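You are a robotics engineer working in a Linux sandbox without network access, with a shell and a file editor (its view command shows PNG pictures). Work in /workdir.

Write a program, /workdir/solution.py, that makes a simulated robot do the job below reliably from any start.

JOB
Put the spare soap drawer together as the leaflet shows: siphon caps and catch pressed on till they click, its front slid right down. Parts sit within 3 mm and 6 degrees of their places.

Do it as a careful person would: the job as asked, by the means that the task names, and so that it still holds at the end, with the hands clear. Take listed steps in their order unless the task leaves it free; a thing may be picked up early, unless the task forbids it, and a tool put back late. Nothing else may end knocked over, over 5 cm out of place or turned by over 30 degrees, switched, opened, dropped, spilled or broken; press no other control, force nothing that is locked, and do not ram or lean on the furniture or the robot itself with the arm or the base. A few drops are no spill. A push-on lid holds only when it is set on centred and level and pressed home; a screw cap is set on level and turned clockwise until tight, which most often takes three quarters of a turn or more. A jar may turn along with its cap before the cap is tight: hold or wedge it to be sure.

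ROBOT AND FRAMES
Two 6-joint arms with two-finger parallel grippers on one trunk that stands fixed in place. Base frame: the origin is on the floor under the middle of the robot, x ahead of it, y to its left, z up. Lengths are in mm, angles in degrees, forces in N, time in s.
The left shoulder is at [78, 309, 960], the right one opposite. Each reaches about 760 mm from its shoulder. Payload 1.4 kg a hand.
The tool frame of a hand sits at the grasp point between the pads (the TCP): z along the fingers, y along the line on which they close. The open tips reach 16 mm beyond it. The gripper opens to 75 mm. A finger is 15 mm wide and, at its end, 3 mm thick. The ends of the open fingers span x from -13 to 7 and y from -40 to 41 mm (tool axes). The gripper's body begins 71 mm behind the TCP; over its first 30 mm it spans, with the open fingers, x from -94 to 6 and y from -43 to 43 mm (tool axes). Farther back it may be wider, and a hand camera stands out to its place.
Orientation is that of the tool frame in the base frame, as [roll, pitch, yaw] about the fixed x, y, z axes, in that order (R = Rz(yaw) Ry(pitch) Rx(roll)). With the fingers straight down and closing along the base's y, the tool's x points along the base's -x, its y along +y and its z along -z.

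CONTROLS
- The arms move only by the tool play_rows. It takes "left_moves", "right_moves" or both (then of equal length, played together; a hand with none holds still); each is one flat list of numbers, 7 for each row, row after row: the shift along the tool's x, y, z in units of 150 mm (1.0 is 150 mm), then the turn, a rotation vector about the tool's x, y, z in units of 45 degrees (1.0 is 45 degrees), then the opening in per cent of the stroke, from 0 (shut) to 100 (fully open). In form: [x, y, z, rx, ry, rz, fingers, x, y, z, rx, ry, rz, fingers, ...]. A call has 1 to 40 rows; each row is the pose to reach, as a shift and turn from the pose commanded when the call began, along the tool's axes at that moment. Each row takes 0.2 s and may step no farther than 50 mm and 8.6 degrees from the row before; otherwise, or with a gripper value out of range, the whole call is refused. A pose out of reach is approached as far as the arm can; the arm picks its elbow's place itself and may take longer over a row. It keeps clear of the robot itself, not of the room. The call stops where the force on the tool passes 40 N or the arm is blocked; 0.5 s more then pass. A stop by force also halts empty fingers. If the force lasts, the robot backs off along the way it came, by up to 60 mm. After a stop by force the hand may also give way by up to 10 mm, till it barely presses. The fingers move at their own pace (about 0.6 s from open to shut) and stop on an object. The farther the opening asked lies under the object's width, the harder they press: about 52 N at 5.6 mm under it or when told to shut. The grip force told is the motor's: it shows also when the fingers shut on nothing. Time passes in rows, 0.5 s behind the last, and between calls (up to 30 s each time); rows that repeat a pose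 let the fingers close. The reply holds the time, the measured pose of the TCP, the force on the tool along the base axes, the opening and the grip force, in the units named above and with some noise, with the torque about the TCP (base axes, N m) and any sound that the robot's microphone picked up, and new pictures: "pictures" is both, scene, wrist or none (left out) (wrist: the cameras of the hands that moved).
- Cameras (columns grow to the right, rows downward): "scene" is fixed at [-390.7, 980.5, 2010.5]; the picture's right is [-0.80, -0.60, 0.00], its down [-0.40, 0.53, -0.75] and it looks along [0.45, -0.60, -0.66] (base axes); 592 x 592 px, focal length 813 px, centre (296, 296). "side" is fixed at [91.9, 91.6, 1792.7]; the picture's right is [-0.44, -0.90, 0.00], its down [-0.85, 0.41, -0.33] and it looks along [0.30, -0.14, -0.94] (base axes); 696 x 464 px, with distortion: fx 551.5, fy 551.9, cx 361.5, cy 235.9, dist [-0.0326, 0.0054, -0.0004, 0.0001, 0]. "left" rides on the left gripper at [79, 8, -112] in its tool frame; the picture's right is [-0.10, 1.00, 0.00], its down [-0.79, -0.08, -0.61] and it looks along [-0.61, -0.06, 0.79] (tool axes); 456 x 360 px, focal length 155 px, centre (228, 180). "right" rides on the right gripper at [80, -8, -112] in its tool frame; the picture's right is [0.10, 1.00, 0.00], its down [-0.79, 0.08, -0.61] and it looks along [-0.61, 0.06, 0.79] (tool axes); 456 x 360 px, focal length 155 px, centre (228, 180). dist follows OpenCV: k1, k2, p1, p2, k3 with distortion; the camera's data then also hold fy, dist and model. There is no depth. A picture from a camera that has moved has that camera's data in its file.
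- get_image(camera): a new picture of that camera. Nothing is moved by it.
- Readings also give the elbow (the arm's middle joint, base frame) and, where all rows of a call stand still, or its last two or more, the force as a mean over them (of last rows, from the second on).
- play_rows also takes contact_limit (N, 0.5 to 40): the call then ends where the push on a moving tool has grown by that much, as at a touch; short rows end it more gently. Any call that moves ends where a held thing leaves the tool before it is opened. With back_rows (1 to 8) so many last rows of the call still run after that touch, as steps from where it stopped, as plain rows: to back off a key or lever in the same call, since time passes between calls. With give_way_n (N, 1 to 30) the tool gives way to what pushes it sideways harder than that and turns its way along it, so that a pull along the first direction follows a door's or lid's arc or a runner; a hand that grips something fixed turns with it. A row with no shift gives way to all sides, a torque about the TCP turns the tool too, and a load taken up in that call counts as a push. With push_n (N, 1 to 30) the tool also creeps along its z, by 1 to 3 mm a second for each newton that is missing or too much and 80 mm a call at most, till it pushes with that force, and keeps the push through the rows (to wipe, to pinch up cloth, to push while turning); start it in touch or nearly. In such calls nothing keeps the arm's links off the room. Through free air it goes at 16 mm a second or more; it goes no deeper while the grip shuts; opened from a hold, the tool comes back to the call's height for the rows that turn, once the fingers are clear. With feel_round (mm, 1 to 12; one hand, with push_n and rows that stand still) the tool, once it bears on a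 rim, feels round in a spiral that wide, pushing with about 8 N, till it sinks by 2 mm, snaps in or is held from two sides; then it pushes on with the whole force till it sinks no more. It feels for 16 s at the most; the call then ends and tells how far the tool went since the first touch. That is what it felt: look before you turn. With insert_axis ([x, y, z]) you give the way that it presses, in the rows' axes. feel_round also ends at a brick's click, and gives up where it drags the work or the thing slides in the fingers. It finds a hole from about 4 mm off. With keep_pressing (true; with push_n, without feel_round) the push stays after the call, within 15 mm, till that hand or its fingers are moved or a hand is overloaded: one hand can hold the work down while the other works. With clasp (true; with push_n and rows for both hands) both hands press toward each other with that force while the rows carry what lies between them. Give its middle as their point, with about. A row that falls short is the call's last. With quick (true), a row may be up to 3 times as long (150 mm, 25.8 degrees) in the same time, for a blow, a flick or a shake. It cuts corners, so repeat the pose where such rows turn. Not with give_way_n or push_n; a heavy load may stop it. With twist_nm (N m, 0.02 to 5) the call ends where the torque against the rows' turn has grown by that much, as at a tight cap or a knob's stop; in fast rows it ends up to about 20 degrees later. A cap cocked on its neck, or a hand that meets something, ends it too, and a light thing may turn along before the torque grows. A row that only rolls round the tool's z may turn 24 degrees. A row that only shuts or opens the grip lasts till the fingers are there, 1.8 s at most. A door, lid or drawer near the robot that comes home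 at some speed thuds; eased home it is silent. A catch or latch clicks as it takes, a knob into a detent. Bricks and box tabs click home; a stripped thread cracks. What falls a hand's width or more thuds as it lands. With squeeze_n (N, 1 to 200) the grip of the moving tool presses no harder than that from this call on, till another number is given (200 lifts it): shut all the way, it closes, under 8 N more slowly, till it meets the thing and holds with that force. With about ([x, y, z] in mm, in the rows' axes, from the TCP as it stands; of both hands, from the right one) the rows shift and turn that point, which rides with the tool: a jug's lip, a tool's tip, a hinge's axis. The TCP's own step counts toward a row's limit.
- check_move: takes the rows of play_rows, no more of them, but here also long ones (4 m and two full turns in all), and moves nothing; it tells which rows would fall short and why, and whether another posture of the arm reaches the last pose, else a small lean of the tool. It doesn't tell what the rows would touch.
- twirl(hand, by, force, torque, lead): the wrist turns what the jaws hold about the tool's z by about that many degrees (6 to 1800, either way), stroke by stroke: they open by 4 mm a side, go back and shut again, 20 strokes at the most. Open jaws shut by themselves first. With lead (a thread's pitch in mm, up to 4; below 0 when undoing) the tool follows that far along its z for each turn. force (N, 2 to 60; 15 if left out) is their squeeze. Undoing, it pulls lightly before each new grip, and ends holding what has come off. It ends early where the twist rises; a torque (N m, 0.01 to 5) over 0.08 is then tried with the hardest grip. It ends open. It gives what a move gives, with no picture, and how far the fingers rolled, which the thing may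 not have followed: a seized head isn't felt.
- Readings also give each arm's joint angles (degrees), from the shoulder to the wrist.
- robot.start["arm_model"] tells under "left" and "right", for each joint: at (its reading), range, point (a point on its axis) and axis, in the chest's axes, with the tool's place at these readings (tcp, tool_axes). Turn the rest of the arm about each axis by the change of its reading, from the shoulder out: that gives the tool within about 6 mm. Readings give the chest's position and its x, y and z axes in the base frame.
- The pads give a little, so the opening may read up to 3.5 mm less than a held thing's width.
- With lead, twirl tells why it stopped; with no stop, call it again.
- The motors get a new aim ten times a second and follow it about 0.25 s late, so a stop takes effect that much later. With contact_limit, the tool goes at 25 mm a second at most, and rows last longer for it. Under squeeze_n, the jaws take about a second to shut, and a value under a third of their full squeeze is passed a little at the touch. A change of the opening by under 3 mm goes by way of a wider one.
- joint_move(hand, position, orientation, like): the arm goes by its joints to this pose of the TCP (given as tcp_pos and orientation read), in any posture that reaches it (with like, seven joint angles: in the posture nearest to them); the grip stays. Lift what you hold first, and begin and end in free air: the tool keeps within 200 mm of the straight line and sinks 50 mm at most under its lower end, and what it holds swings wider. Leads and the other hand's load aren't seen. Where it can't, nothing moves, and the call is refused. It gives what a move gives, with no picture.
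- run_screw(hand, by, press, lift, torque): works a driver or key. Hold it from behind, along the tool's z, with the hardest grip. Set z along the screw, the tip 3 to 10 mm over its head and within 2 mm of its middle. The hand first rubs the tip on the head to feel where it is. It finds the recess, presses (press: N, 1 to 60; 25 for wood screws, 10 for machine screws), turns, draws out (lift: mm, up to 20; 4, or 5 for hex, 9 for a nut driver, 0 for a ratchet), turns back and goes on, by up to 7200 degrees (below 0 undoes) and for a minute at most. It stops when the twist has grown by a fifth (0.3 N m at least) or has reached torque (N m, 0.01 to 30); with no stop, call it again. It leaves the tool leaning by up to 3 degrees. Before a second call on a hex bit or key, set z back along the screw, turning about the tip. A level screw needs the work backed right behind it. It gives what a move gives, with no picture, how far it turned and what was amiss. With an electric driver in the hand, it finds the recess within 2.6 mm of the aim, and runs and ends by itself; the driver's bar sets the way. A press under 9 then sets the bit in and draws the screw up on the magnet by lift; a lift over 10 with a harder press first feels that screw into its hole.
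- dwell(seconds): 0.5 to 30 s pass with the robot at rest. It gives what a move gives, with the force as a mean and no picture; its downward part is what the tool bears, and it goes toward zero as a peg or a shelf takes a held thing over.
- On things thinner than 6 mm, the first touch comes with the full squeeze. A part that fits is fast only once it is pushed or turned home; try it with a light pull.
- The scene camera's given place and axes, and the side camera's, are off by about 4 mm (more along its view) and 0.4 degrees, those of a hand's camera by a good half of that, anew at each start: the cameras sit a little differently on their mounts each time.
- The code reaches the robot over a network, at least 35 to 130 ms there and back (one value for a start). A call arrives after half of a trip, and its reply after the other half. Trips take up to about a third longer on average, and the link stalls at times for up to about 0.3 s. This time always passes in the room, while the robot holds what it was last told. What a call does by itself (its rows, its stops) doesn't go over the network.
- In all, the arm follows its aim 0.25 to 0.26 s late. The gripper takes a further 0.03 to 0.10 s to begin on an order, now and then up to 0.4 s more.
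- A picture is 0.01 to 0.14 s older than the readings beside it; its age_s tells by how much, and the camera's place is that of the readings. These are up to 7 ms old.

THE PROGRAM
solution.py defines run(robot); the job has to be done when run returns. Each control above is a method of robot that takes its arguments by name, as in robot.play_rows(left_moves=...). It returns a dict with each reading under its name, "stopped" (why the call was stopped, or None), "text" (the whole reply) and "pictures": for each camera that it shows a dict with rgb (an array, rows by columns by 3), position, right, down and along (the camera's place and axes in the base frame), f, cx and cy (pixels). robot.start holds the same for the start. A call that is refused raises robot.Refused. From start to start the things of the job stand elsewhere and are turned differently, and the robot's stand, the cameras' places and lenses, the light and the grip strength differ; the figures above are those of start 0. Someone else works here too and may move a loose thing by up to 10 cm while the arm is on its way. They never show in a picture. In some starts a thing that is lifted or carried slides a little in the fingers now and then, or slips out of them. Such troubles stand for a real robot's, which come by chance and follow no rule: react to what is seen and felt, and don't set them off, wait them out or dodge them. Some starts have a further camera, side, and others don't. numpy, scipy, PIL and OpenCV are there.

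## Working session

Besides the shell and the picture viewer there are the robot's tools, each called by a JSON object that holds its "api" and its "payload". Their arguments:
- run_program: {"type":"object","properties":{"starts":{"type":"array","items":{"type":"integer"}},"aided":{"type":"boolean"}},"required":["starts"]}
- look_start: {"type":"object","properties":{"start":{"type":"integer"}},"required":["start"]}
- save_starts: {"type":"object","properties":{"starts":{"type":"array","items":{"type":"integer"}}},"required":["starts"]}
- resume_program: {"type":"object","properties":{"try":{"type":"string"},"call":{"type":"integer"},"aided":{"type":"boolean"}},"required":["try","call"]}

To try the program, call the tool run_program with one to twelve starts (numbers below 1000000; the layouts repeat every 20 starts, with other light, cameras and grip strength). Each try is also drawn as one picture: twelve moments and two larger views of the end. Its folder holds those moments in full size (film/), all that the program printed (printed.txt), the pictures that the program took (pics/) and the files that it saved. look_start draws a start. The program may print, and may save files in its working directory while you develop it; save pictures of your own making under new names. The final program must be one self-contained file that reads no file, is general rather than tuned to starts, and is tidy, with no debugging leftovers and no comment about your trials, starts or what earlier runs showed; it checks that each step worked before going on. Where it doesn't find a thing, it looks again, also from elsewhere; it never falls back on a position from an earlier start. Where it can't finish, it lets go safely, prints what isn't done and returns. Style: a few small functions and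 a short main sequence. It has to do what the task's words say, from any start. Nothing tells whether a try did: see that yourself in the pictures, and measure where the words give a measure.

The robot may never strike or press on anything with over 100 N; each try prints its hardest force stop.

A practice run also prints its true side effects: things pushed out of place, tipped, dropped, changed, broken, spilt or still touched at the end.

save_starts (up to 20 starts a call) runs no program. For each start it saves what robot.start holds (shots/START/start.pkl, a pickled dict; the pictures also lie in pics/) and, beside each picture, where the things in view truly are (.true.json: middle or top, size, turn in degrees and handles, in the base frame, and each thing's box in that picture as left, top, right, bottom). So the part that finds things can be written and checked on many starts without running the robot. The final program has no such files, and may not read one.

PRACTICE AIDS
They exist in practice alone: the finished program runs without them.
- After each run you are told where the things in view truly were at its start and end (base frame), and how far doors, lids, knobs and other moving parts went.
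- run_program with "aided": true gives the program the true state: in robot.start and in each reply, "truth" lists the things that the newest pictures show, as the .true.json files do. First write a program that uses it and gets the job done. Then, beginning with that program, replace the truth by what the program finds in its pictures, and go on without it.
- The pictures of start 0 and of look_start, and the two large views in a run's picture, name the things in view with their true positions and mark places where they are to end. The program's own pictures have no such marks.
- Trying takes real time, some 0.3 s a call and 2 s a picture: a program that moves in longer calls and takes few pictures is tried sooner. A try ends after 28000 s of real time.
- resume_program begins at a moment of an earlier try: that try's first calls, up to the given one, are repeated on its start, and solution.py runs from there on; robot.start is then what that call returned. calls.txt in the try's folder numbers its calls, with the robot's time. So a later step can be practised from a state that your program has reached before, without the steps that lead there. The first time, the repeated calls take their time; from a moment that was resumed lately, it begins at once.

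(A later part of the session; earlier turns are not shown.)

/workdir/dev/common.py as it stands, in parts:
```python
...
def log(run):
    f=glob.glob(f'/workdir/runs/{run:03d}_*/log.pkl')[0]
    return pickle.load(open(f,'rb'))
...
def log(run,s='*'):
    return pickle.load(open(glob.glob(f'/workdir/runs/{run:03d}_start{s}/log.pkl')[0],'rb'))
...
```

```bash
cd /workdir/dev; ls; for f in ed.py lg.py pl.py vw.py t52.py t53.py; do echo "== $f"; cat $f; done; ls /workdir /workdir/*/ | head -80
```

```text
D.pkl
V10.pkl
ba.py
ba1.pkl
base0.py
base1.py
common.py
e1.py
e2.py
e3.py
e4.py
e5.py
e6.py
e7.py
ed.py
h.py
kin.py
lg.py
lock9.pkl
m1.py
mk.sh
model.py
pl.py
pre.py
seq.pkl
sf.py
t1.py
t10.py
t11.py
t12.py
t13.py
t14.py
t15.py
t16.py
t17.py
t18.py
t19.py
t2.py
t20.py
t21.py
t22.py
t23.py
t24.py
t25.py
t26.py
t27.py
t3.py
t30.py
t31.py
t32.py
t33.py
t34.py
t35.py
t36.py
t37.py
t38.py
t39.py
t4.py
t40.py
t41.py
t42.py
t43.py
t44.py
t45.py
t46.py
t47.py
t48.py
t49.py
t5.py
t50.py
t51.py
t52.py
t53.py
t6.py
t7.py
t8.py
t9.py
vis.py
vw.py
== ed.py
def sub(file,a,b):
    s=open('/workdir/src/'+file).read();assert s.count(a)==1,(file,a,s.count(a));open('/workdir/src/'+file,'w').write(s.replace(a,b))
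def between(file,a,b,new):
    s=open('/workdir/src/'+file).read();i=s.index(a);j=s.index(b,i) if b else len(s);open('/workdir/src/'+file,'w').write(s[:i]+new+s[j:])
== lg.py
from h import *
import re
def f(x,n=1): return '['+' '.join(f'{v:.{n}f}' for v in np.ravel(x))+']'
def show(run,s,level=0,lo=0,hi=1e9):
    L=log(run,s);print('== start',s,'t',round([e['t'] for e in L if e.get('t')][-1]),'cpu',round([e['cpu'] for e in L if e.get('cpu')][-1]));line=''
    for i,e in enumerate(L):
        k=e['kind']
        if not lo<=i<=hi: continue
        if k=='plan': print(line);line=f"#{i} {e['name'][:5]} {e['side'][0]}{e['cost']:.0f}{'' if e['last'] else ' STOP'}:"
        elif k=='look' and (level>0 or e['slack']>1): line+=f" L{i}{f(e['shares'])}{f(e['miss'][:3])}"+(f"!{e['slack']}" if e['slack']>1 else '')
        elif k=='refit' and (level>0 or e['shares'][0]<.55): line+=f" r{i}:{e['shares'][0]:.2f}"
        elif k=='find' and (level>0 or e['share']>.3): line+=f" F{i}{e['part'][:5]}:{e['share']:.2f}"+('' if e['pT'] is None or e['pT'][2,2]>.9995 else f"t{np.degrees(np.arccos(e['pT'][2,2])):.0f}")
        elif k=='shut' and level>0: line+=f" w{e['width']}"
        elif k=='grip' and (level>0 or abs(e['slip']).max()>1.5): line+=f" g{i}{f(e['slip'][[0,2,4]])}"+(f"{f(e['wide'][[0,2,4]])}{f(e['shares'],2)}" if level>0 else '')
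        elif k=='stop': line+=f" s{i}:{e['left']:.1f}"+('*' if e['click'] else '')
        elif k=='seated' and (level>0 or abs(e['off']).max()>1.5): line+=f" seat{f(e['off'][:3])}"
        elif k=='trouble': line+=f" TROUBLE{i} {e['why'][:90]}"
        elif k=='note': line+=f" <{i} {e['what']}>"
        elif k=='play':
            if level>1: line+=f"\n  {i} c{e['call']} {f(e['T'][:3,3])} F{f(e['force'],0)} w{e['width']} {e['text'][:60] if level>2 else ''}"
            for w in re.findall(r'click|thud|crack|out of reach|left the|slid|slip',e['text']): line+=f" ({w}{i})"
    print(line)
if __name__=='__main__':
    a=sys.argv[1:]
    for s in (a[1].split(',') if len(a)>1 and a[1]!='*' else [d.split('start')[-1] for d in sorted(glob.glob(f'/workdir/runs/{int(a[0]):03d}_*'))]): show(int(a[0]),int(s),*map(int,a[2:]))
== pl.py
from h import *
from lg import f
run,s,a,b=map(int,sys.argv[1:5]);L=log(run,s);step=int(sys.argv[5]) if len(sys.argv)>5 else 1
for j in range(a,b):
    e=L[j];k=e['kind']
    if k=='play':
        if (j-a)%step==0 or j>b-4: print(j,f(e['T'][:3,3]),f(e['force'],0),f(e['lag']),e['width'],(e['stopped'] or '')[:300] and e['text'][60:330])
    elif k=='look': print(j,k,f(e['shares']),f(e['miss']),f(e['joints'],0),f(e['T'][:3,2],2))
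    elif k=='refit': print(j,k,f(e['pT'][:3,3]),f(e['pT'][:3,2],2),f(e['shares'],2))
    elif k=='grip': print(j,k,f(e['slip']),f(e['wide']),f(e['shares'],2))
    elif k=='stop': print(j,k,round(e['left'],1),f(e['gap']),e['click'])
    else: print(j,k)
== vw.py
from h import *
PARTS={p.name:p for p in make_parts()};BS,DS=board_solids(),drawer_solids()
def mkview(L,i):
    """view of log entry i (look or refit) with its scene"""
    e=L[i];j=i
    while L[j]['kind']!='look': j-=1
    a=L[j];sc=[];v=View(dict(rgb=e['rgb'],f=e['f'],cx=e['centre'][0],cy=e['centre'][1]),e['cam'],sc);v.named={}
    P=e["poses"];P=P[:9]+P[10:12] if len(P)>11 and P[9][0]==1 else P[:11];poses=[p for p in P if p[1] is not None];n=len(poses)
    for k,(name,T) in enumerate(poses):
        S=BS if k==0 else DS if k==1 else finger_solids(a['width'],1 if a['side']=='right' else -1) if k==n-2 else PALM if k==n-1 else PARTS[name].solids
        sc.append(Body(S,T));v.named[name]=sc[-1]
    v.a=a;v.e=e
    return v
def crop(L,i,k=4,size=110,raw=False):
    v=mkview(L,i);e=L[i];b=v.named.get(e.get('part') or v.a['held'])
    if size>=360: im=draw(v,[] if raw else [v.scene[0],v.scene[1]]+v.scene[2:-2],k,gamma=.8)
    else:
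        c=v.project(apply(b.T,b.corners).mean(0)) if b else v.project(v.a['T'][:3,3]);im=draw(v,[] if raw else ([b] if b else [])+[v.scene[1]],k,(c[0],c[1],size,size),gamma=.8)
    cv2.putText(im,str(i),(3,14),0,.5,(255,255,0));return im
if __name__=='__main__':
    a=sys.argv[1:];run=int(a[0]);k,size,n=int(a[1]),int(a[2]),int(a[3]);ims=[]
    for x in a[4:]:
        s,ii=x.split(':');L=log(run,s)
        for i in ii.split(','): ims.append(crop(L,int(i.rstrip('r')),k,size,i.endswith('r')))
    save('a.png',grid(ims,n))
== t52.py
from h import *
from lg import f
import lg
TN={'green cap':'green siphon cap','blue cap':'blue siphon cap','cover':'softener cover','comb':'lint comb','flap':'liquid flap','catch':'release catch','front':'drawer front'}
def errs(run):
  for d in sorted(glob.glob(f'/workdir/runs/{run:03d}_*')):
    s=int(d.split('start')[-1]);L=log(run,s);O=board(s)
    for i,e in enumerate(L):
        if e['kind']=='refit' and e.get('truth'):
            t=[t for t in e['truth'] if t['name']==TN[e['part']]]
            if not t: continue
            t=t[0];B=e['poses'][0][1][:3,3];c=apply(e['pT'],NAMES[t['name']][1]);err=c-B-(t['centre']-O)
            ray=c-e['cam'][:3,3];ray/=norm(ray);side=e['cam'][:3,0];up=np.cross(ray,side)
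            kind='held' if L[i-1]['kind']=='grip' else 'seat' if L[i+1]['kind']=='seated' else 'pick'
            yield s,i,e['part'],kind,np.array([err@ray,err@up,err@side]),np.degrees(np.arccos(min(1,e['pT'][2,2])))-t['tilt'],e['shares'][0],L[i-1],err
if __name__=='__main__':
    R=[r for run in map(int,sys.argv[1].split(',')) for r in errs(run) if r[6]>.42 and norm(r[4])<15]
    for kind in ('pick','held'):
        for p in ('cap','cover','comb','flap','catch','front'):
            x=np.array([[*r[4],r[5]] for r in R if r[3]==kind and p in r[2]]);print(kind,p,len(x),'mean',f(x.mean(0)),'sd',f(x.std(0)),'max',f(abs(x).max(0)))
    for r in R:
        if r[3]=='held' and (abs(r[7]['slip']).max()>2 or norm(r[4])>3.5): print(r[0],r[1],r[2],'err',f(r[4]),f(r[5]),'slip',f(r[7]['slip'][[0,2,4]]),'wide',f(r[7]['wide'][[0,2,4]]),f(r[7]['shares'],2))
== t53.py
from t52 import *
for run in map(int,sys.argv[1].split(',')):
  for d in sorted(glob.glob(f'/workdir/runs/{run:03d}_*')):
    s=int(d.split('start')[-1]);L=log(run,s);O=board(s);last=None
    for i,e in enumerate(L):
        if e['kind']=='refit' and e.get('truth'):
            t=[t for t in e['truth'] if t['name']==TN[e['part']]]
            if not t: continue
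            t=t[0];B=e['poses'][0][1][:3,3];c=t['centre']-O+B
            if L[i-1]['kind']!='grip': name,pick,tp=e['part'],c,t;continue
            g=L[i-1];T=g['T'];loc=apply(inv(T),c)
            if norm(loc-last)>2.8 or abs(t['tilt']-tp['tilt'])>3.5 and tp['tilt']<3: print(s,i,name[:5],'first' if first else 'later',round(e['t']-t0),'d',f(loc-last),'g',f(-T[2,:3]),'tilt',tp['tilt'],t['tilt'],'w',g['width'],'est',f(g['slip'][[0,2,4]]))
            last=loc;first=False;tp=t
        if e['kind']=='shut': last=apply(inv(e['T']),pick);first=True;t0=e['t']
/workdir:
__pycache__
dev
pics
runs
shots
solution.py
src
src_old
start0
v

/workdir/__pycache__/:
solution.cpython-313.pyc

/workdir/dev/:
D.pkl
V10.pkl
ba.py
ba1.pkl
base0.py
base1.py
common.py
e1.py
e2.py
e3.py
e4.py
e5.py
e6.py
e7.py
ed.py
h.py
kin.py
lg.py
lock9.pkl
m1.py
mk.sh
model.py
pl.py
pre.py
seq.pkl
sf.py
t1.py
t10.py
t11.py
t12.py
t13.py
t14.py
t15.py
t16.py
t17.py
t18.py
t19.py
t2.py
t20.py
t21.py
t22.py
t23.py
t24.py
t25.py
t26.py
t27.py
t3.py
t30.py
t31.py
t32.py
t33.py
t34.py
t35.py
t36.py
t37.py
t38.py
t39.py
t4.py
t40.py
t41.py
t42.py
t43.py
t44.py
t45.py
```

```bash
cd /workdir/dev; cat h.py; python lg.py 15; python t52.py 14,15; python t53.py 14,15
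```

```text
from common import *
import time,sys
np.set_printoptions(suppress=True,linewidth=220,precision=2)
for f in sorted(glob.glob('/workdir/src/[a-z]_*.py')): exec(compile(open(f).read(),f,'exec'))
def debug(*a,**k): pass
def rtcp(r,h):
    T=np.eye(4);T[:3,:3]=Rotation.from_euler('xyz',r[h+'_orientation'],degrees=True).as_matrix();T[:3,3]=r[h+'_tcp_pos'];return T
def pcam(p):
    T=np.eye(4);T[:3,:3]=Rotation.from_matrix(np.c_[p['right'],p['down'],p['along']]).as_matrix();T[:3,3]=p['position'];return T
def draw(v,bodies,k=3,crop=None,spacing=2,gamma=1):
    im=cv2.resize((255*(v.rgb/255)**gamma).astype(np.uint8),None,fx=k,fy=k,interpolation=cv2.INTER_CUBIC)
    for b,col in zip(bodies,itertools.cycle([(255,0,0),(255,255,0),(255,0,255),(0,255,255)])):
        P,n=v.edge_points(b,spacing)
        for x,y in v.project(P)*k: im[int(y):int(y)+1+(k>3),int(x):int(x)+1+(k>3)]=col
    if crop is not None:
        x,y,w,h=[int(c) for c in crop];x=int(np.clip(x-w//2,0,456-w));y=int(np.clip(y-h//2,0,360-h));im=im[y*k:(y+h)*k,x*k:(x+w)*k]
    return flip(im)
NAMES={'green siphon cap':(lambda:cap_solids(GREEN),(0,0,34.5),0),'blue siphon cap':(lambda:cap_solids(BLUE),(0,0,34.5),0),'release catch':(catch_solids,(11.5,0,9),0),'liquid flap':(lambda:plate_solids(SLATE),(0,0,37),90),'lint comb':(lambda:plate_solids(BLACK),(0,0,37),90),'softener cover':(cover_solids,(0,0,14),0),'drawer front':(front_solids,(0,0,39),0)}
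def truepose(t):
    T=pose(t['centre'],(0,0,t['yaw']+NAMES[t['name']][2]))@pose(-np.array(NAMES[t['name']][1]))
    if t['tilt']==0: T[2,3]=t['foot_top_z'][0]
    return T
def views9(tags=None,starts=S9):
    import common
    lock={(s,tag):T for s,tag,c,T,left,q in pickle.load(open('/workdir/dev/lock9.pkl','rb'))};BS,DS=board_solids(),drawer_solids();SS={n:x[0]() for n,x in NAMES.items()}
    for s in starts:
        O=common.board(s);tr=truth(s)
        for tag,c,p,r in pics(9,None,s):
            if tag=='start' or (tags and tag not in tags): continue
            T=lock[s,tag];H=T@inv(pcam(p))@rtcp(r,c)
            v=View(p,T,[Body(BS,pose(O)),Body(DS,pose(O)),Body(finger_solids(75,1 if c=='right' else -1),H),Body(PALM,H)])
            v.parts={n:Body(SS[n],truepose(tr[n])) for n in NAMES if n in tr};v.s,v.tag,v.tr,v.O=s,tag,tr,O
            yield v
== start 1001 t 1438 cpu 194
 <2 board 0.86> F10green:0.77 F11blue :0.76 F13catch:0.68 F14front:0.79 F23cover:0.91t11
#26 green r4: s89:-1.0*
#100 blue  r4: s170:-1.1*
#179 cover r8 STOP: g216[0.5 2.2 -2.0]
#234 cover r4: L246[1.0 0.3][0.6 -0.6 -1.4]!6 g263[-1.9 5.4 -5.5] s297:-1.8
#306 comb l3: s379:-1.1
#389 flap l4: s469:-2.4
#480 catch r7: r484:0.00 TROUBLE485 it is not where it was F498catch:0.85
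#501 catch r6: g532[3.6 -4.8 4.9] s562:9.4 s581:9.3 s603:9.9 s626:9.4 g633[-0.8 -5.0 -9.1] s643:14.9 s660:13.9 s681:14.1 s702:14.0 r714:0.54 s723:14.0 s744:14.1 r756:0.50 s769:14.0 s795:14.8 s819:14.0 s836:14.3 TROUBLE839 it does not go in g846[3.0 1.6 10.6] F868catch:0.89
#871 catch r9: g914[-0.1 1.8 3.3] s932:-3.4*
#942 front r5: s1019:0.7
== start 1002 t 379 cpu 108
 <3 board 0.70> F11green:0.74 F12blue :0.81 F14catch:0.87 F15front:0.91 F24cover:0.92t12
#27 green r4: s97:-3.4*
#108 blue  r3: s172:-2.1*
#182 cover r5: TROUBLE205 stopped in row 4 (right hand): the force on the tool passed its limit at 40 N (the reading F219cover:0.60t87
== start 1004 t 396 cpu 178
 <3 board 0.88> F11green:0.81 F12blue :0.75 F14catch:0.91 F15front:0.87 F24cover:0.98t6
#27 green r3: g64[-3.7 2.8 -1.5] s104:26.4 TROUBLE141 stopped in row 2 (right hand): the force on the tool passed its limit at 40 N (the reading (out of reach144) L151[0.5 0.4][0.0 0.0 0.0]!6 L153[0.7 0.3][0.0 0.0 0.0]!6 L155[0.8 0.3][4.6 14.8 -10.4]!6 F156green:0.42 L160[0.6 0.3][0.0 0.0 0.0]!6 L162[0.8 0.3][0.0 0.0 0.0]!6 L164[0.9 0.2][0.0 0.0 0.0]!6 L169[0.6 0.4][0.0 0.0 0.0]!6 L171[0.7 0.3][0.0 0.0 0.0]!6 L173[0.9 0.3][0.0 0.0 0.0]!6 F174green:0.47 L179[0.7 0.3][0.0 0.0 0.0]!6 L181[0.9 0.2][0.0 0.0 0.0]!6 L183[0.9 0.4][-4.9 9.3 -0.8]!6 F184green:0.59t132
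== start 1005 t 964 cpu 133
 <3 board 0.83> F11green:0.78 F12blue :0.78 F14catch:0.77 F15front:0.84 F24cover:0.92
#27 green r7: s97:-3.1*
#108 blue  r4: s189:-3.7*
#200 cover l4 STOP:
#246 cover l7: L249[0.0 0.0][0.0 0.0 0.0]!6 L259[0.0 0.0][0.0 0.0 0.0]!6 s313:4.3 s359:-4.6
#370 comb l3: s440:-1.7
#449 flap l4: s523:-2.3 seat[0.2 -1.6 0.3]
#533 catch l9: s590:-1.3*
#599 front r5: s683:-1.2
== start 1006 t 949 cpu 118
 <3 board 0.65> F11green:0.75 F12blue :0.74 F14catch:0.76 F15front:0.72 F24cover:0.93t12
#27 green r7: g59[-4.5 7.0 -7.4] s102:-2.6*
#113 blue  r4: s186:-2.9*
#197 cover l7: L208[1.0 0.5][0.6 1.3 -1.6]!2 s274:4.9 s319:-3.4
#330 comb l3: s404:-1.4
#413 flap l4: s487:-2.6
#497 catch l9: r512:0.42 g540[-3.7 -3.3 2.9] s569:0.4*
#578 front r5: s652:1.2
== start 1007 t 802 cpu 215
 <3 board 0.75> F11green:0.77 F12blue :0.79 F14catch:0.84 F15front:0.83 F24cover:0.88t11
#27 green l6: g58[-0.2 -2.6 -1.6] r59:0.45 s91:0.8*
#101 blue  r4: s168:-2.2*
#179 cover l4 STOP: TROUBLE201 stopped in row 4 (left hand): the arm was blocked (hand on something outside); the command F214cover:0.88t15
#217 cover l6 STOP: TROUBLE238 stopped in row 4 (left hand): the arm was blocked (hand on something outside); the command F251cover:0.84
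#254 cover l5 STOP:
#302 cover l4: g337[2.1 -0.4 -2.2] s376:11.1 s414:1.4
#424 comb l3: r443:0.48 TROUBLE461 the fingers missed it F474comb:0.48 F483comb:0.67
== start 1009 t 777 cpu 132
 <3 board 0.77> F11green:0.80 F12blue :0.85 F14catch:0.62 F15front:0.75 F24cover:0.97t7
#27 green r4: s96:-3.3*
#107 blue  r3: s161:-0.5*
#172 cover l7: s248:-4.1
#259 comb l3: s324:-2.5
#334 flap l4: s404:-1.9
#414 catch r8: g443[-0.6 0.6 -8.1] g452[0.3 0.4 11.1] s499:-3.9 r504:0.36 TROUBLE506 it did not stay in its place F528catch:0.69t80
== start 1011 t 910 cpu 133
 <3 board 0.83> F11green:0.75t3 F12blue :0.86 F14catch:0.76 F15front:0.86 F24cover:0.95t7
#27 green r4: s100:-0.3*
#111 blue  r3: s175:-1.4*
#186 cover l5: s259:-4.3
#270 comb l3: s337:1.5
#346 flap l3: s417:-2.4
#427 catch l8: g455[-1.1 2.4 8.7] s499:-6.2
#508 front r6 STOP:
#547 front r5: s618:-0.6 seat[-0.0 1.5 0.6]
== start 1012 t 1166 cpu 201
 <3 board 0.70> F11green:0.78 F12blue :0.73 F14catch:0.68 F15front:0.67 F24cover:0.94t6
#27 green r4: s102:-2.2*
#113 blue  r4: s179:-1.8*
#190 cover l8: (thud216) (left the217) TROUBLE218 stopped in row 4 (left hand): the held thing left the tool; the commanded pose is now the  F229cover:0.94t6
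#232 cover l10: L235[0.9 0.5][0.5 0.0 1.6]!3 r236:0.20 TROUBLE237 it is not where it was F249cover:0.93
#252 cover l8: g283[0.6 2.4 -1.6] g298[0.8 2.4 -1.3] s332:-2.4
#342 comb l3: s419:-0.6
#428 flap l4: s502:-1.2 r507:0.39 TROUBLE509 it did not stay in its place F522flap:0.79
#525 flap r4: TROUBLE549 stopped in row 4 (right hand): the force on the tool passed its limit at 41 N (the reading F561flap:0.81
#564 flap r8: s644:-4.7
#653 catch r7: s717:-2.4*
#727 front r5: s793:2.1
== start 1013 t 1245 cpu 239
 <2 board 0.71> F10green:0.75 F11blue :0.70 F13catch:0.90 F14front:0.79 F23cover:0.96t5
#26 green r4: s97:-2.8*
#108 blue  r4: s184:-3.5*
#195 cover l4 STOP: L198[0.9 0.4][-4.2 2.8 -2.8]!3
#250 cover l17: L253[0.0 0.0][0.0 0.0 0.0]!6 TROUBLE255 it is not where it was F268cover:0.94
#271 cover l4 STOP: g303[-1.7 6.5 -6.0]
#322 cover l16: g352[3.6 5.9 -6.0] s408:-2.9
#418 comb l4: s504:-0.9
#514 flap l8: s595:-1.8
#605 catch r7 STOP: L636[0.9 0.5][-3.3 -0.9 -0.6]!3 g637[-0.2 2.6 4.6]
#657 catch l4: L671[0.9 0.5][-0.3 1.9 0.7]!3 s722:-1.9*
#732 front r5: s797:0.5
== start 1014 t 807 cpu 115
 <3 board 0.73> F11green:0.77 F12blue :0.78 F14catch:0.89 F15front:0.83 F24cover:0.93t6
#27 green r5: s92:-2.2*
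#103 blue  r4: s177:-1.2*
#188 cover l4: s263:-2.9
#273 comb l3: s323:48.6 s359:-2.2
#368 flap l3: s444:-2.2
#454 catch l7: g491[0.1 -1.1 2.8] s513:0.5*
#522 front r5: s584:0.2
== start 1015 t 833 cpu 119
 <3 board 0.75> F11green:0.80 F12blue :0.81 F14catch:0.91 F15front:0.89 F24cover:0.96t8
#27 green l4: s102:-1.5*
#112 blue  r4: s169:-2.0*
#180 cover l4: g209[-0.4 1.7 -1.5] g221[-0.4 1.5 -1.6] s246:-2.3
#257 comb l3: s330:-0.9
#339 flap l3: s403:-0.9
#413 catch l4: s466:-0.7*
#475 front r5 STOP:
#519 front r5: s588:-0.0
pick cap 62 mean [-0.5 0.6 -0.2 0.3] sd [0.9 0.6 0.5 0.3] max [3.6 2.0 1.1 1.1]
pick cover 53 mean [0.5 -0.1 0.2 0.2] sd [1.2 0.7 1.5 0.4] max [3.9 2.6 9.3 1.5]
pick comb 28 mean [0.2 0.5 -0.5 0.0] sd [0.4 0.9 1.2 0.5] max [1.8 3.5 4.4 2.2]
pick flap 30 mean [0.5 -0.1 -0.4 0.1] sd [1.2 0.7 1.1 0.2] max [3.7 2.6 4.5 1.1]
pick catch 32 mean [0.3 0.2 0.2 0.2] sd [0.9 1.4 0.5 0.6] max [2.3 5.5 1.6 3.5]
pick front 32 mean [-1.1 0.4 0.0 0.6] sd [0.8 0.5 0.5 0.5] max [2.4 1.5 1.3 1.6]
held cap 63 mean [1.1 0.2 -0.3 -0.0] sd [1.4 0.6 0.7 0.7] max [5.5 2.2 2.3 1.7]
held cover 41 mean [0.6 -0.4 0.3 -0.1] sd [1.0 0.8 0.7 0.9] max [3.6 1.9 2.7 2.7]
held comb 30 mean [0.4 0.8 0.0 -0.1] sd [0.8 1.1 0.4 0.6] max [2.2 3.6 0.8 1.8]
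held flap 28 mean [0.6 -0.0 -0.3 0.1] sd [0.9 0.7 0.4 0.3] max [3.7 1.6 1.1 0.6]
held catch 46 mean [-1.5 -0.1 -0.3 -0.5] sd [4.1 0.8 0.9 3.2] max [8.5 2.7 2.3 8.1]
held front 28 mean [-0.8 0.6 0.3 -0.2] sd [0.9 0.8 0.5 0.8] max [2.8 2.6 1.1 2.8]
170 137 blue cap err [-0.4 0.2 0.1] [0.9] slip [1.3 -3.9 -0.6] wide [1.3 -3.9 -0.6] [0.65 0.82]
40 148 blue cap err [-1.4 0.4 0.5] [0.9] slip [1.6 -2.4 -0.4] wide [1.6 -2.4 -0.4] [0.69 0.83]
40 275 cover err [-0.5 -0.1 0.3] [-0.6] slip [6.9 6.2 -1.1] wide [6.9 6.2 -1.1] [0.30 0.75]
40 572 catch err [4.4 0.2 0.8] [0.0] slip [-3.9 2.5 0.0] wide [-3.9 2.5 0.0] [0.49 0.69]
40 688 front err [0.4 2.4 -0.5] [2.8] slip [-5.6 -2.8 -3.8] wide [-5.6 -2.8 -3.8] [0.40 0.60]
43 310 cover err [3.6 -1.8 0.1] [1.3] slip [0.8 2.6 1.6] wide [0.8 2.6 1.6] [0.53 0.74]
43 381 comb err [2.2 3.4 0.7] [-1.5] slip [-0.3 -0.0 -0.3] wide [-1.8 1.5 -3.4] [0.78 0.79]
43 392 comb err [2.2 3.6 0.6] [-1.8] slip [-0.3 -0.0 -0.2] wide [-1.1 0.7 -3.1] [0.76 0.79]
43 404 comb err [1.8 3.3 0.4] [-1.7] slip [-0.1 -0.0 -0.2] wide [-1.2 1.0 -3.1] [0.75 0.78]
56 530 catch err [1.8 0.8 0.6] [3.3] slip [-0.9 -0.6 3.4] wide [-0.9 -0.6 3.4] [0.49 0.65]
1001 217 cover err [1.2 -0.8 -0.1] [0.2] slip [0.5 2.2 -2.0] wide [0.5 2.6 -2.3] [0.79 0.79]
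1001 264 cover err [1.4 0.6 0.8] [-0.1] slip [-1.9 5.4 -5.5] wide [-1.9 5.4 -5.5] [0.47 0.81]
1001 533 catch err [-4.4 0.9 -1.8] [3.5] slip [3.6 -4.8 4.9] wide [3.6 -4.8 4.9] [0.57 0.75]
1001 549 catch err [-4.4 -0.7 -0.9] [-4.5] slip [0.3 0.1 0.2] wide [-2.6 -4.9 -12.4] [0.60 0.71]
1001 568 catch err [-4.9 -1.1 -1.0] [-4.9] slip [0.3 0.1 0.1] wide [-2.3 -3.1 -10.6] [0.64 0.75]
1001 589 catch err [-4.0 -0.1 -1.0] [-4.7] slip [-0.0 -0.1 -0.2] wide [-1.3 -3.9 -9.3] [0.58 0.68]
1001 612 catch err [-4.8 -1.6 -1.1] [-4.6] slip [0.3 0.2 0.2] wide [-2.6 -4.5 -8.2] [0.65 0.69]
1001 634 catch err [-7.6 -0.1 -1.1] [4.4] slip [-0.8 -5.0 -9.1] wide [-0.8 -5.0 -9.1] [0.56 0.68]
1001 650 catch err [-6.9 0.6 -1.1] [-3.7] slip [0.1 0.1 -0.1] wide [0.9 1.3 4.4] [0.55 0.57]
1001 672 catch err [-7.3 0.6 -1.6] [-3.7] slip [0.2 0.1 0.1] wide [3.2 1.7 10.9] [0.59 0.62]
1001 693 catch err [-7.5 1.3 -0.5] [-3.5] slip [0.1 -0.0 0.1] wide [3.3 1.6 11.1] [0.57 0.62]
1001 714 catch err [-7.8 0.7 -0.5] [-3.6] slip [0.1 -0.0 0.3] wide [3.8 0.4 8.2] [0.54 0.48]
1001 735 catch err [-8.5 -0.3 -1.0] [-3.4] slip [-0.1 -0.1 0.0] wide [4.0 1.0 11.7] [0.63 0.66]
1001 756 catch err [-8.2 0.1 -1.3] [-3.6] slip [-0.0 -0.1 0.4] wide [2.2 0.1 5.9] [0.50 0.46]
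1001 781 catch err [-7.2 0.3 -1.0] [-3.7] slip [-0.0 -0.1 0.1] wide [2.4 -0.2 5.8] [0.56 0.59]
1001 807 catch err [-8.4 -0.3 -1.1] [-3.4] slip [-0.0 -0.1 0.3] wide [2.8 1.7 7.7] [0.58 0.55]
1001 827 catch err [-7.7 0.9 -0.7] [-3.5] slip [0.1 0.1 0.2] wide [3.1 1.0 9.6] [0.53 0.55]
1001 847 catch err [-8.2 -0.6 -0.9] [6.0] slip [3.0 1.6 10.6] wide [3.0 1.6 10.6] [0.44 0.59]
1001 915 catch err [1.7 -0.5 -0.4] [3.5] slip [-0.1 1.8 3.3] wide [-0.1 1.8 3.3] [0.50 0.76]
1004 65 green cap err [5.3 2.2 -2.3] [0.5] slip [-3.7 2.8 -1.5] wide [-3.7 2.8 -1.5] [0.59 0.73]
1004 74 green cap err [4.7 1.5 -1.2] [-1.6] slip [-0.0 0.0 0.0] wide [2.4 0.8 2.8] [0.69 0.74]
1004 113 green cap err [5.5 1.5 -1.4] [-0.9] slip [-0.0 -0.0 0.0] wide [2.4 0.4 2.4] [0.66 0.70]
1006 60 green cap err [1.9 0.7 -0.2] [1.6] slip [-4.5 7.0 -7.4] wide [-4.5 7.0 -7.4] [0.46 0.77]
1006 541 catch err [-0.4 0.8 0.9] [1.6] slip [-3.7 -3.3 2.9] wide [-3.7 -3.3 2.9] [0.39 0.74]
1006 619 front err [-2.8 2.6 0.4] [-0.7] slip [0.4 0.2 0.2] wide [0.7 2.4 -0.9] [0.61 0.62]
1007 59 green cap err [-0.7 1.2 1.8] [1.5] slip [-0.2 -2.6 -1.6] wide [-0.2 -2.6 -1.6] [0.28 0.45]
1007 338 cover err [-1.0 0.2 1.2] [-0.2] slip [2.1 -0.4 -2.2] wide [2.1 -0.4 -2.2] [0.43 0.69]
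1009 444 catch err [1.2 -2.7 -0.6] [8.1] slip [-0.6 0.6 -8.1] wide [-0.6 0.6 -8.1] [0.52 0.74]
1009 453 catch err [1.5 -0.4 -0.8] [3.4] slip [0.3 0.4 11.1] wide [0.3 0.4 11.1] [0.62 0.74]
1011 456 catch err [4.0 -0.1 -1.2] [5.6] slip [-1.1 2.4 8.7] wide [-1.1 2.4 8.7] [0.45 0.71]
1012 284 cover err [0.9 -0.4 0.4] [0.4] slip [0.6 2.4 -1.6] wide [1.0 3.7 -0.7] [0.76 0.81]
1012 299 cover err [0.5 -0.1 0.3] [0.2] slip [0.8 2.4 -1.3] wide [1.2 3.7 -0.6] [0.74 0.77]
1012 599 flap err [3.7 -1.3 -0.7] [0.2] slip [-0.1 -0.2 0.1] wide [-2.0 -1.7 0.3] [0.82 0.83]
1012 612 flap err [3.4 -1.2 -1.1] [0.3] slip [-0.1 -0.2 0.1] wide [0.8 -3.7 1.6] [0.82 0.83]
1013 304 cover err [0.3 0.2 0.2] [0.5] slip [-1.7 6.5 -6.0] wide [-1.7 6.5 -6.0] [0.56 0.87]
1013 353 cover err [1.0 -0.3 0.1] [0.9] slip [3.6 5.9 -6.0] wide [3.6 5.9 -6.0] [0.31 0.86]
1013 638 catch err [0.2 1.1 2.3] [4.3] slip [-0.2 2.6 4.6] wide [-0.2 2.6 4.6] [0.58 0.75]
1014 492 catch err [0.7 0.8 0.8] [1.6] slip [0.1 -1.1 2.8] wide [0.1 -1.1 2.8] [0.46 0.59]
170 137 blue  first 8 d [1.6 -0.3 -2.9] g [0.2 -0.0 1.0] tilt 0 0 w 10.5 est [1.3 -3.9 -0.6]
40 224 cover first 9 d [2.9 -0.9 3.2] g [0.7 -0.0 0.7] tilt 7 3 w 5.2 est [1.3 1.2 -1.2]
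40 275 cover later 72 d [4.6 0.6 4.4] g [0.7 0.0 0.7] tilt 3 1 w 5.0 est [6.9 6.2 -1.1]
40 572 catch first 8 d [-2.4 2.3 0.7] g [0.2 0.0 1.0] tilt 0 1 w 17.1 est [-3.9 2.5 0.0]
1001 264 cover first 9 d [0.0 -0.5 6.0] g [0.1 0.0 1.0] tilt 0 6 w 5.0 est [-1.9 5.4 -5.5]
1001 533 catch first 11 d [1.8 3.9 -1.2] g [0.2 0.0 1.0] tilt 0 2 w 16.7 est [3.6 -4.8 4.9]
1002 53 green first 9 d [-1.0 0.3 -2.7] g [0.1 0.0 1.0] tilt 0 1 w 10.8 est [0.1 -0.1 0.1]
1005 227 cover first 9 d [0.0 3.0 -0.7] g [0.1 -0.0 1.0] tilt 0 1 w 4.8 est [0.5 0.1 0.1]
1005 279 cover first 12 d [-3.6 1.7 -0.0] g [0.3 -0.0 0.9] tilt 0 1 w 5.0 est [-0.4 -0.8 0.4]
1006 60 green first 9 d [0.7 -1.0 3.3] g [0.5 0.0 0.9] tilt 0 6 w 10.5 est [-4.5 7.0 -7.4]
1006 146 blue  first 8 d [-0.1 -1.0 -3.4] g [0.2 0.0 1.0] tilt 0 0 w 10.8 est [-1.1 -0.4 -0.3]
1007 338 cover first 13 d [3.2 -3.5 3.5] g [0.1 -0.0 1.0] tilt 0 2 w 5.1 est [2.1 -0.4 -2.2]
1009 453 catch later 18 d [0.1 -0.1 -0.4] g [0.2 -0.0 1.0] tilt 0 8 w 17.0 est [0.3 0.4 11.1]
1012 145 blue  first 8 d [-0.2 -2.0 -2.0] g [0.2 -0.0 1.0] tilt 0 0 w 10.8 est [0.4 0.2 0.1]
1013 146 blue  first 8 d [1.6 -0.2 -2.7] g [0.2 0.0 1.0] tilt 0 1 w 10.4 est [-0.4 -0.3 -0.0]
1013 304 cover first 10 d [0.1 -0.1 7.9] g [0.1 -0.0 1.0] tilt 0 6 w 5.2 est [-1.7 6.5 -6.0]
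1013 353 cover first 11 d [4.9 0.1 4.2] g [0.7 0.0 0.7] tilt 0 4 w 5.1 est [3.6 5.9 -6.0]
1013 638 catch first 11 d [-0.7 -3.3 3.1] g [0.1 -0.0 1.0] tilt 0 0 w 40.0 est [-0.2 2.6 4.6]
```

```bash
cd /workdir; ls runs | tail -20; ls runs/015_*1009; ls runs/015_*1009/film; cat runs/015_*1009/*.txt | head -30
```

```text
013_start108
013_start150
013_start23
013_start36
014_start170
014_start40
014_start43
014_start56
015_start1001
015_start1002
015_start1004
015_start1005
015_start1006
015_start1007
015_start1009
015_start1011
015_start1012
015_start1013
015_start1014
015_start1015
calls.txt
film
film.png
log.pkl
pics
printed.txt
solution.py
00_0s.png
01_67s.png
02_106s.png
03_134s.png
04_169s.png
05_218s.png
06_273s.png
07_342s.png
08_426s.png
09_525s.png
10_648s.png
11_777s.png
1 3.6 s play_rows
2 7.9 s play_rows
3 8.0 s get_image
4 27.3 s get_image
5 29.9 s play_rows
6 30.0 s get_image
7 31.9 s play_rows
8 32.0 s get_image
9 34.4 s play_rows
10 34.5 s get_image
11 67.1 s play_rows
12 68.1 s play_rows
13 71.8 s play_rows
14 71.9 s get_image
15 74.2 s play_rows
16 74.3 s get_image
17 76.8 s play_rows
18 76.9 s get_image
19 91.2 s play_rows
20 92.2 s play_rows
21 99.9 s play_rows
22 100.9 s play_rows
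23 100.9 s get_image
24 103.0 s play_rows
25 104.4 s play_rows
26 105.8 s play_rows
27 107.2 s play_rows
28 108.6 s play_rows
29 110.0 s play_rows
30 111.4 s play_rows
```

```bash
cd /workdir/dev; python - <<'E'
from h import *
L=log(15,1009)
for i in (444,453,504):
    for t in L[i]['truth']:
        if 'catch' in t['name'] or 'drawer'==t['name'][-6:]: print(i,t)
E
python pl.py 15 1009 425 506 1 | cut -c1-170
```

```text
444 {'name': 'release catch', 'centre': [424.0, 79.0, 836.0], 'size': [41.0, 18.0, 18.0], 'yaw': -89.0, 'tilt': 0, 'foot_top_z': [827.0, 846.0]}
444 {'name': 'spare soap drawer', 'centre': [385.0, -22.0, 762.0], 'size': [263.0, 148.0, 64.0], 'yaw': -90.0, 'tilt': 0, 'foot_top_z': [730.0, 794.0]}
453 {'name': 'release catch', 'centre': [419.0, 81.0, 808.0], 'size': [41.0, 18.0, 18.0], 'yaw': -89.0, 'tilt': 8, 'foot_top_z': [796.0, 820.0]}
453 {'name': 'spare soap drawer', 'centre': [385.0, -22.0, 762.0], 'size': [263.0, 148.0, 64.0], 'yaw': -90.0, 'tilt': 0, 'foot_top_z': [730.0, 794.0]}
504 {'name': 'release catch', 'centre': [448.0, 90.0, 782.0], 'size': [41.0, 18.0, 18.0], 'yaw': 18.0, 'tilt': 42, 'foot_top_z': [760.0, 803.0]}
504 {'name': 'spare soap drawer', 'centre': [386.0, -21.0, 762.0], 'size': [263.0, 148.0, 64.0], 'yaw': -90.0, 'tilt': 0, 'foot_top_z': [730.0, 794.0]}
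425 refit [309.6 -238.2 727.8] [-0.00 -0.00 1.00] [0.73]
426 [307.9 -241.9 753.6] [0 0 0] [0.0 0.3 0.1 0.0 -0.1 -0.0] 30.6 
427 [309.1 -242.0 751.5] [1 0 2] [0.1 0.3 0.2 0.1 0.0 -0.0] 30.6 
428 [307.0 -241.9 749.7] [-1 -0 1] [0.0 0.4 -0.1 0.1 0.1 -0.0] 30.6 
429 [306.7 -242.0 748.6] [-1 1 1] [0.0 0.3 -0.1 0.1 0.3 -0.0] 30.6 
430 [306.5 -242.4 748.4] [-2 -0 0] [0.1 0.2 -0.3 0.1 0.3 0.1] 30.6 
431 [309.4 -242.8 750.1] [1 -1 -1] [0.1 -0.5 -0.1 -0.0 0.2 0.1] 30.6 
432 [310.2 -242.6 749.9] [-1 -0 0] [-0.0 0.5 -0.1 0.3 -0.1 0.1] 30.6 
433 [309.0 -242.9 748.3] [0 1 0] [0.1 0.1 -0.0 0.4 -0.1 0.2] 30.6 
434 [307.1 -243.4 748.3] [0 -0 -1] [0.1 -0.9 0.0 0.1 -0.2 0.2] 30.6 
435 [309.3 -242.6 749.5] [0 1 -2] [0.1 -0.7 0.1 0.2 -0.3 0.3] 30.6 
436 [309.1 -242.5 750.1] [0 0 -1] [0.1 -0.5 -0.0 0.2 -0.2 0.2] 17.0 
437 shut
438 [305.2 -243.1 775.6] [1 -0 -2] [-0.1 -0.6 -0.8 1.0 -0.1 0.0] 17.0 
439 [302.0 -243.5 845.5] [1 0 -2] [0.0 -0.4 -0.7 0.5 0.1 0.0] 17.0 
440 [421.6 91.3 851.8] [-5 -6 -0] [0.2 1.2 -1.9 1.2 0.2 0.6] 17.0 
441 [422.3 93.0 847.6] [-1 -1 -0] [0.1 0.7 -0.1 0.1 0.1 0.4] 17.0 
442 look [0.9 0.9] [1.5 -3.0 -0.6 -0.5 0.5 -0.2] [46 57 49 57 74 -41] [0.00 0.35 -0.94]
443 grip [-0.6 -0.0 0.6 -0.0 -8.1 -0.1] [-0.6 -0.0 0.6 -0.0 -8.1 -0.1] [0.52 0.74]
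444 refit [423.5 94.5 824.0] [-0.00 -0.14 0.99] [0.74]
445 [419.8 89.5 840.0] [-6 -6 -2] [0.3 0.9 -1.1 0.6 0.4 0.3] 17.0 
446 [421.2 92.3 836.1] [2 2 0] [0.4 1.8 -2.8 1.8 0.3 0.5] 17.0 
447 [419.9 92.5 831.2] [-3 -4 1] [0.4 1.7 -2.8 1.5 0.3 0.4] 17.0 
448 [421.3 95.4 827.6] [-2 -3 0] [0.4 1.6 -2.4 1.5 0.4 0.4] 17.0 
449 [420.9 95.2 823.9] [0 0 1] [0.4 1.4 -2.0 1.2 0.5 0.4] 17.0 
450 [421.2 95.5 819.8] [3 3 -0] [0.4 0.6 -0.9 0.7 0.6 0.3] 17.0 
451 look [0.9 0.9] [-2.1 -2.2 -2.6 -0.3 0.4 0.0] [48 72 26 71 80 -40] [-0.00 0.21 -0.98]
452 grip [0.3 -0.1 0.4 0.0 11.1 -0.1] [0.3 -0.1 0.4 0.0 11.1 -0.1] [0.62 0.74]
453 refit [418.3 94.9 793.6] [0.01 0.20 0.98] [0.74]
454 [387.6 59.1 814.4] [3 3 -1] [-0.1 -1.0 1.0 -0.2 -0.3 -0.1] 17.0 
455 [393.9 64.8 821.3] [-3 -3 0] [-0.1 0.2 -0.2 0.0 -0.7 -0.3] 17.0 
456 [402.4 73.4 819.4] [-4 -2 -0] [-0.2 0.5 -0.3 0.4 -0.7 -0.4] 17.0 
457 [410.0 80.7 817.9] [-4 -3 0] [-0.1 0.6 -0.7 0.6 -0.5 -0.1] 17.0 
458 [416.7 87.4 817.8] [-4 -3 0] [-0.2 0.9 -1.3 1.0 -0.5 0.0] 17.0 
459 [419.4 89.9 818.3] [-5 -5 -1] [-0.2 1.1 -1.6 1.2 -0.4 0.1] 17.0 
460 [421.7 90.5 818.6] [-6 -4 0] [-0.1 0.5 -0.2 -0.0 -0.4 0.2] 17.0 
461 [422.5 91.7 816.7] [5 5 -1] [0.0 -0.7 0.1 0.0 -0.1 0.2] 17.0 
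462 [420.4 90.0 811.2] [3 3 0] [0.1 -0.8 -0.4 0.3 0.1 0.1] 17.0 
463 [421.0 90.7 810.6] [-2 -1 0] [0.1 -0.7 -0.1 -0.2 0.3 0.0] 17.0 
464 [422.6 91.5 809.7] [-1 -1 0] [0.2 0.6 -0.1 0.1 0.3 -0.0] 17.0 
465 [421.7 92.5 809.1] [-1 -1 0] [0.0 0.6 0.4 -0.3 0.1 -0.1] 17.0 
466 [422.1 92.3 809.0] [-0 -1 3] [-0.0 0.8 0.7 -0.5 0.1 -0.2] 17.0 
467 [422.2 92.2 808.9] [3 2 5] [-0.0 1.2 0.6 -0.4 0.0 -0.2] 17.0 
468 [422.8 92.0 808.8] [2 1 5] [0.0 1.5 0.6 -0.2 0.2 -0.2] 17.0 
469 [422.3 92.5 808.4] [-1 -1 5] [-0.0 1.8 0.5 -0.1 0.1 -0.3] 17.0 
470 [422.6 92.3 808.2] [-0 -1 5] [-0.0 2.2 0.4 0.2 0.2 -0.3] 17.0 
471 [422.9 92.3 807.9] [-1 -1 6] [0.0 2.5 0.4 0.3 0.3 -0.3] 17.0 
472 [422.7 92.4 807.9] [-2 -2 6] [0.0 2.6 0.7 0.3 0.3 -0.4] 17.0 
473 [422.7 92.7 807.6] [-3 -3 7] [-0.0 2.7 1.1 0.1 0.2 -0.5] 17.0 
474 [423.4 91.7 807.3] [-6 -3 7] [0.1 3.1 1.0 0.3 0.4 -0.3] 17.0 
475 [422.5 92.8 807.0] [-3 -3 9] [0.0 3.1 1.6 -0.1 0.4 -0.2] 17.0 
476 [423.0 92.8 806.9] [2 1 11] [0.1 3.5 1.4 0.4 0.5 -0.1] 17.0 
477 [423.5 92.8 806.9] [-1 -2 10] [0.1 3.6 1.8 0.3 0.5 0.0] 17.0 
478 [423.5 93.1 806.6] [1 0 13] [0.1 3.8 1.9 0.5 0.6 0.1] 17.0 
479 [423.2 92.8 806.2] [-3 -3 12] [0.1 4.3 1.5 1.2 0.7 0.1] 17.0 
480 [423.2 93.7 806.4] [2 1 13] [0.1 4.5 1.8 1.2 0.7 0.1] 17.0 
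481 [423.4 93.4 806.0] [-1 -2 12] [0.1 4.5 2.3 1.2 0.7 -0.1] 17.0 
482 [423.6 93.4 805.9] [0 -0 14] [0.1 4.7 2.5 1.4 0.7 -0.1] 17.0 
483 [423.6 93.3 805.8] [2 1 15] [0.1 5.1 2.3 1.9 0.7 -0.2] 17.0 
484 [423.1 93.5 805.5] [-2 -3 15] [0.0 5.1 2.8 1.8 0.8 -0.3] 17.0 
485 [423.7 92.7 805.2] [-4 -4 15] [0.1 5.4 2.7 2.2 0.8 -0.4] 17.0 
486 [423.3 93.4 805.2] [0 -2 16] [0.0 5.7 2.9 2.3 0.8 -0.2] 17.0 
487 [423.3 93.3 804.9] [-2 -2 16] [0.0 5.9 2.9 2.6 0.9 -0.2] 17.0 
488 [423.8 93.0 804.8] [1 -0 18] [0.1 6.1 3.2 2.7 1.0 -0.0] 17.0 
489 [423.6 92.7 804.6] [-2 -1 17] [0.1 6.5 2.9 3.3 1.0 -0.1] 17.0 
490 [423.5 93.0 804.4] [1 0 19] [0.2 6.7 3.2 3.3 1.1 0.1] 17.0 
491 [422.6 93.5 804.5] [-0 -1 19] [0.0 6.8 3.6 3.2 1.1 -0.1] 17.0 
492 [423.2 92.7 804.0] [-0 0 19] [0.1 7.0 3.8 3.2 1.2 -0.1] 17.0 
493 [422.9 92.6 803.8] [-2 -2 20] [0.1 7.4 3.5 3.7 1.2 -0.1] 17.0 
494 [422.9 92.9 803.6] [-0 -1 21] [0.1 7.6 3.7 3.7 1.3 -0.2] 17.0 
495 [422.8 92.9 803.4] [-1 -2 20] [0.1 7.5 4.5 3.2 1.3 -0.1] 17.0 
496 [423.5 92.1 803.2] [-3 -3 21] [0.2 7.9 4.4 3.5 1.4 -0.2] 17.0 
497 [422.6 92.7 802.9] [-2 -4 21] [0.2 8.1 4.5 3.6 1.5 -0.2] 17.0 
498 [422.2 92.3 802.1] [-1 -1 23] [0.2 8.2 4.9 3.3 1.6 -0.2] 17.0 
499 stop -3.9 [0.9 1.4 -3.9 0.3 -0.1 0.0] False
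500 [424.6 94.2 809.0] [-2 -0 3] [0.1 0.7 0.1 0.2 0.2 -0.0] 17.0 
501 [425.3 94.4 808.9] [-0 -1 -0] [0.1 0.7 0.1 0.3 0.0 0.0] 29.7 
502 [423.4 91.5 840.9] [-1 -1 -1] [0.1 -1.3 -0.3 0.1 0.1 0.1] 29.7 
503 look [0.9 0.9] [1.3 2.1 1.8 0.2 -0.3 0.0] [45 55 54 52 72 -41] [-0.00 0.39 -0.92]
504 refit [421.7 97.8 783.9] [-0.00 0.00 1.00] [0.36]
505 seated
```

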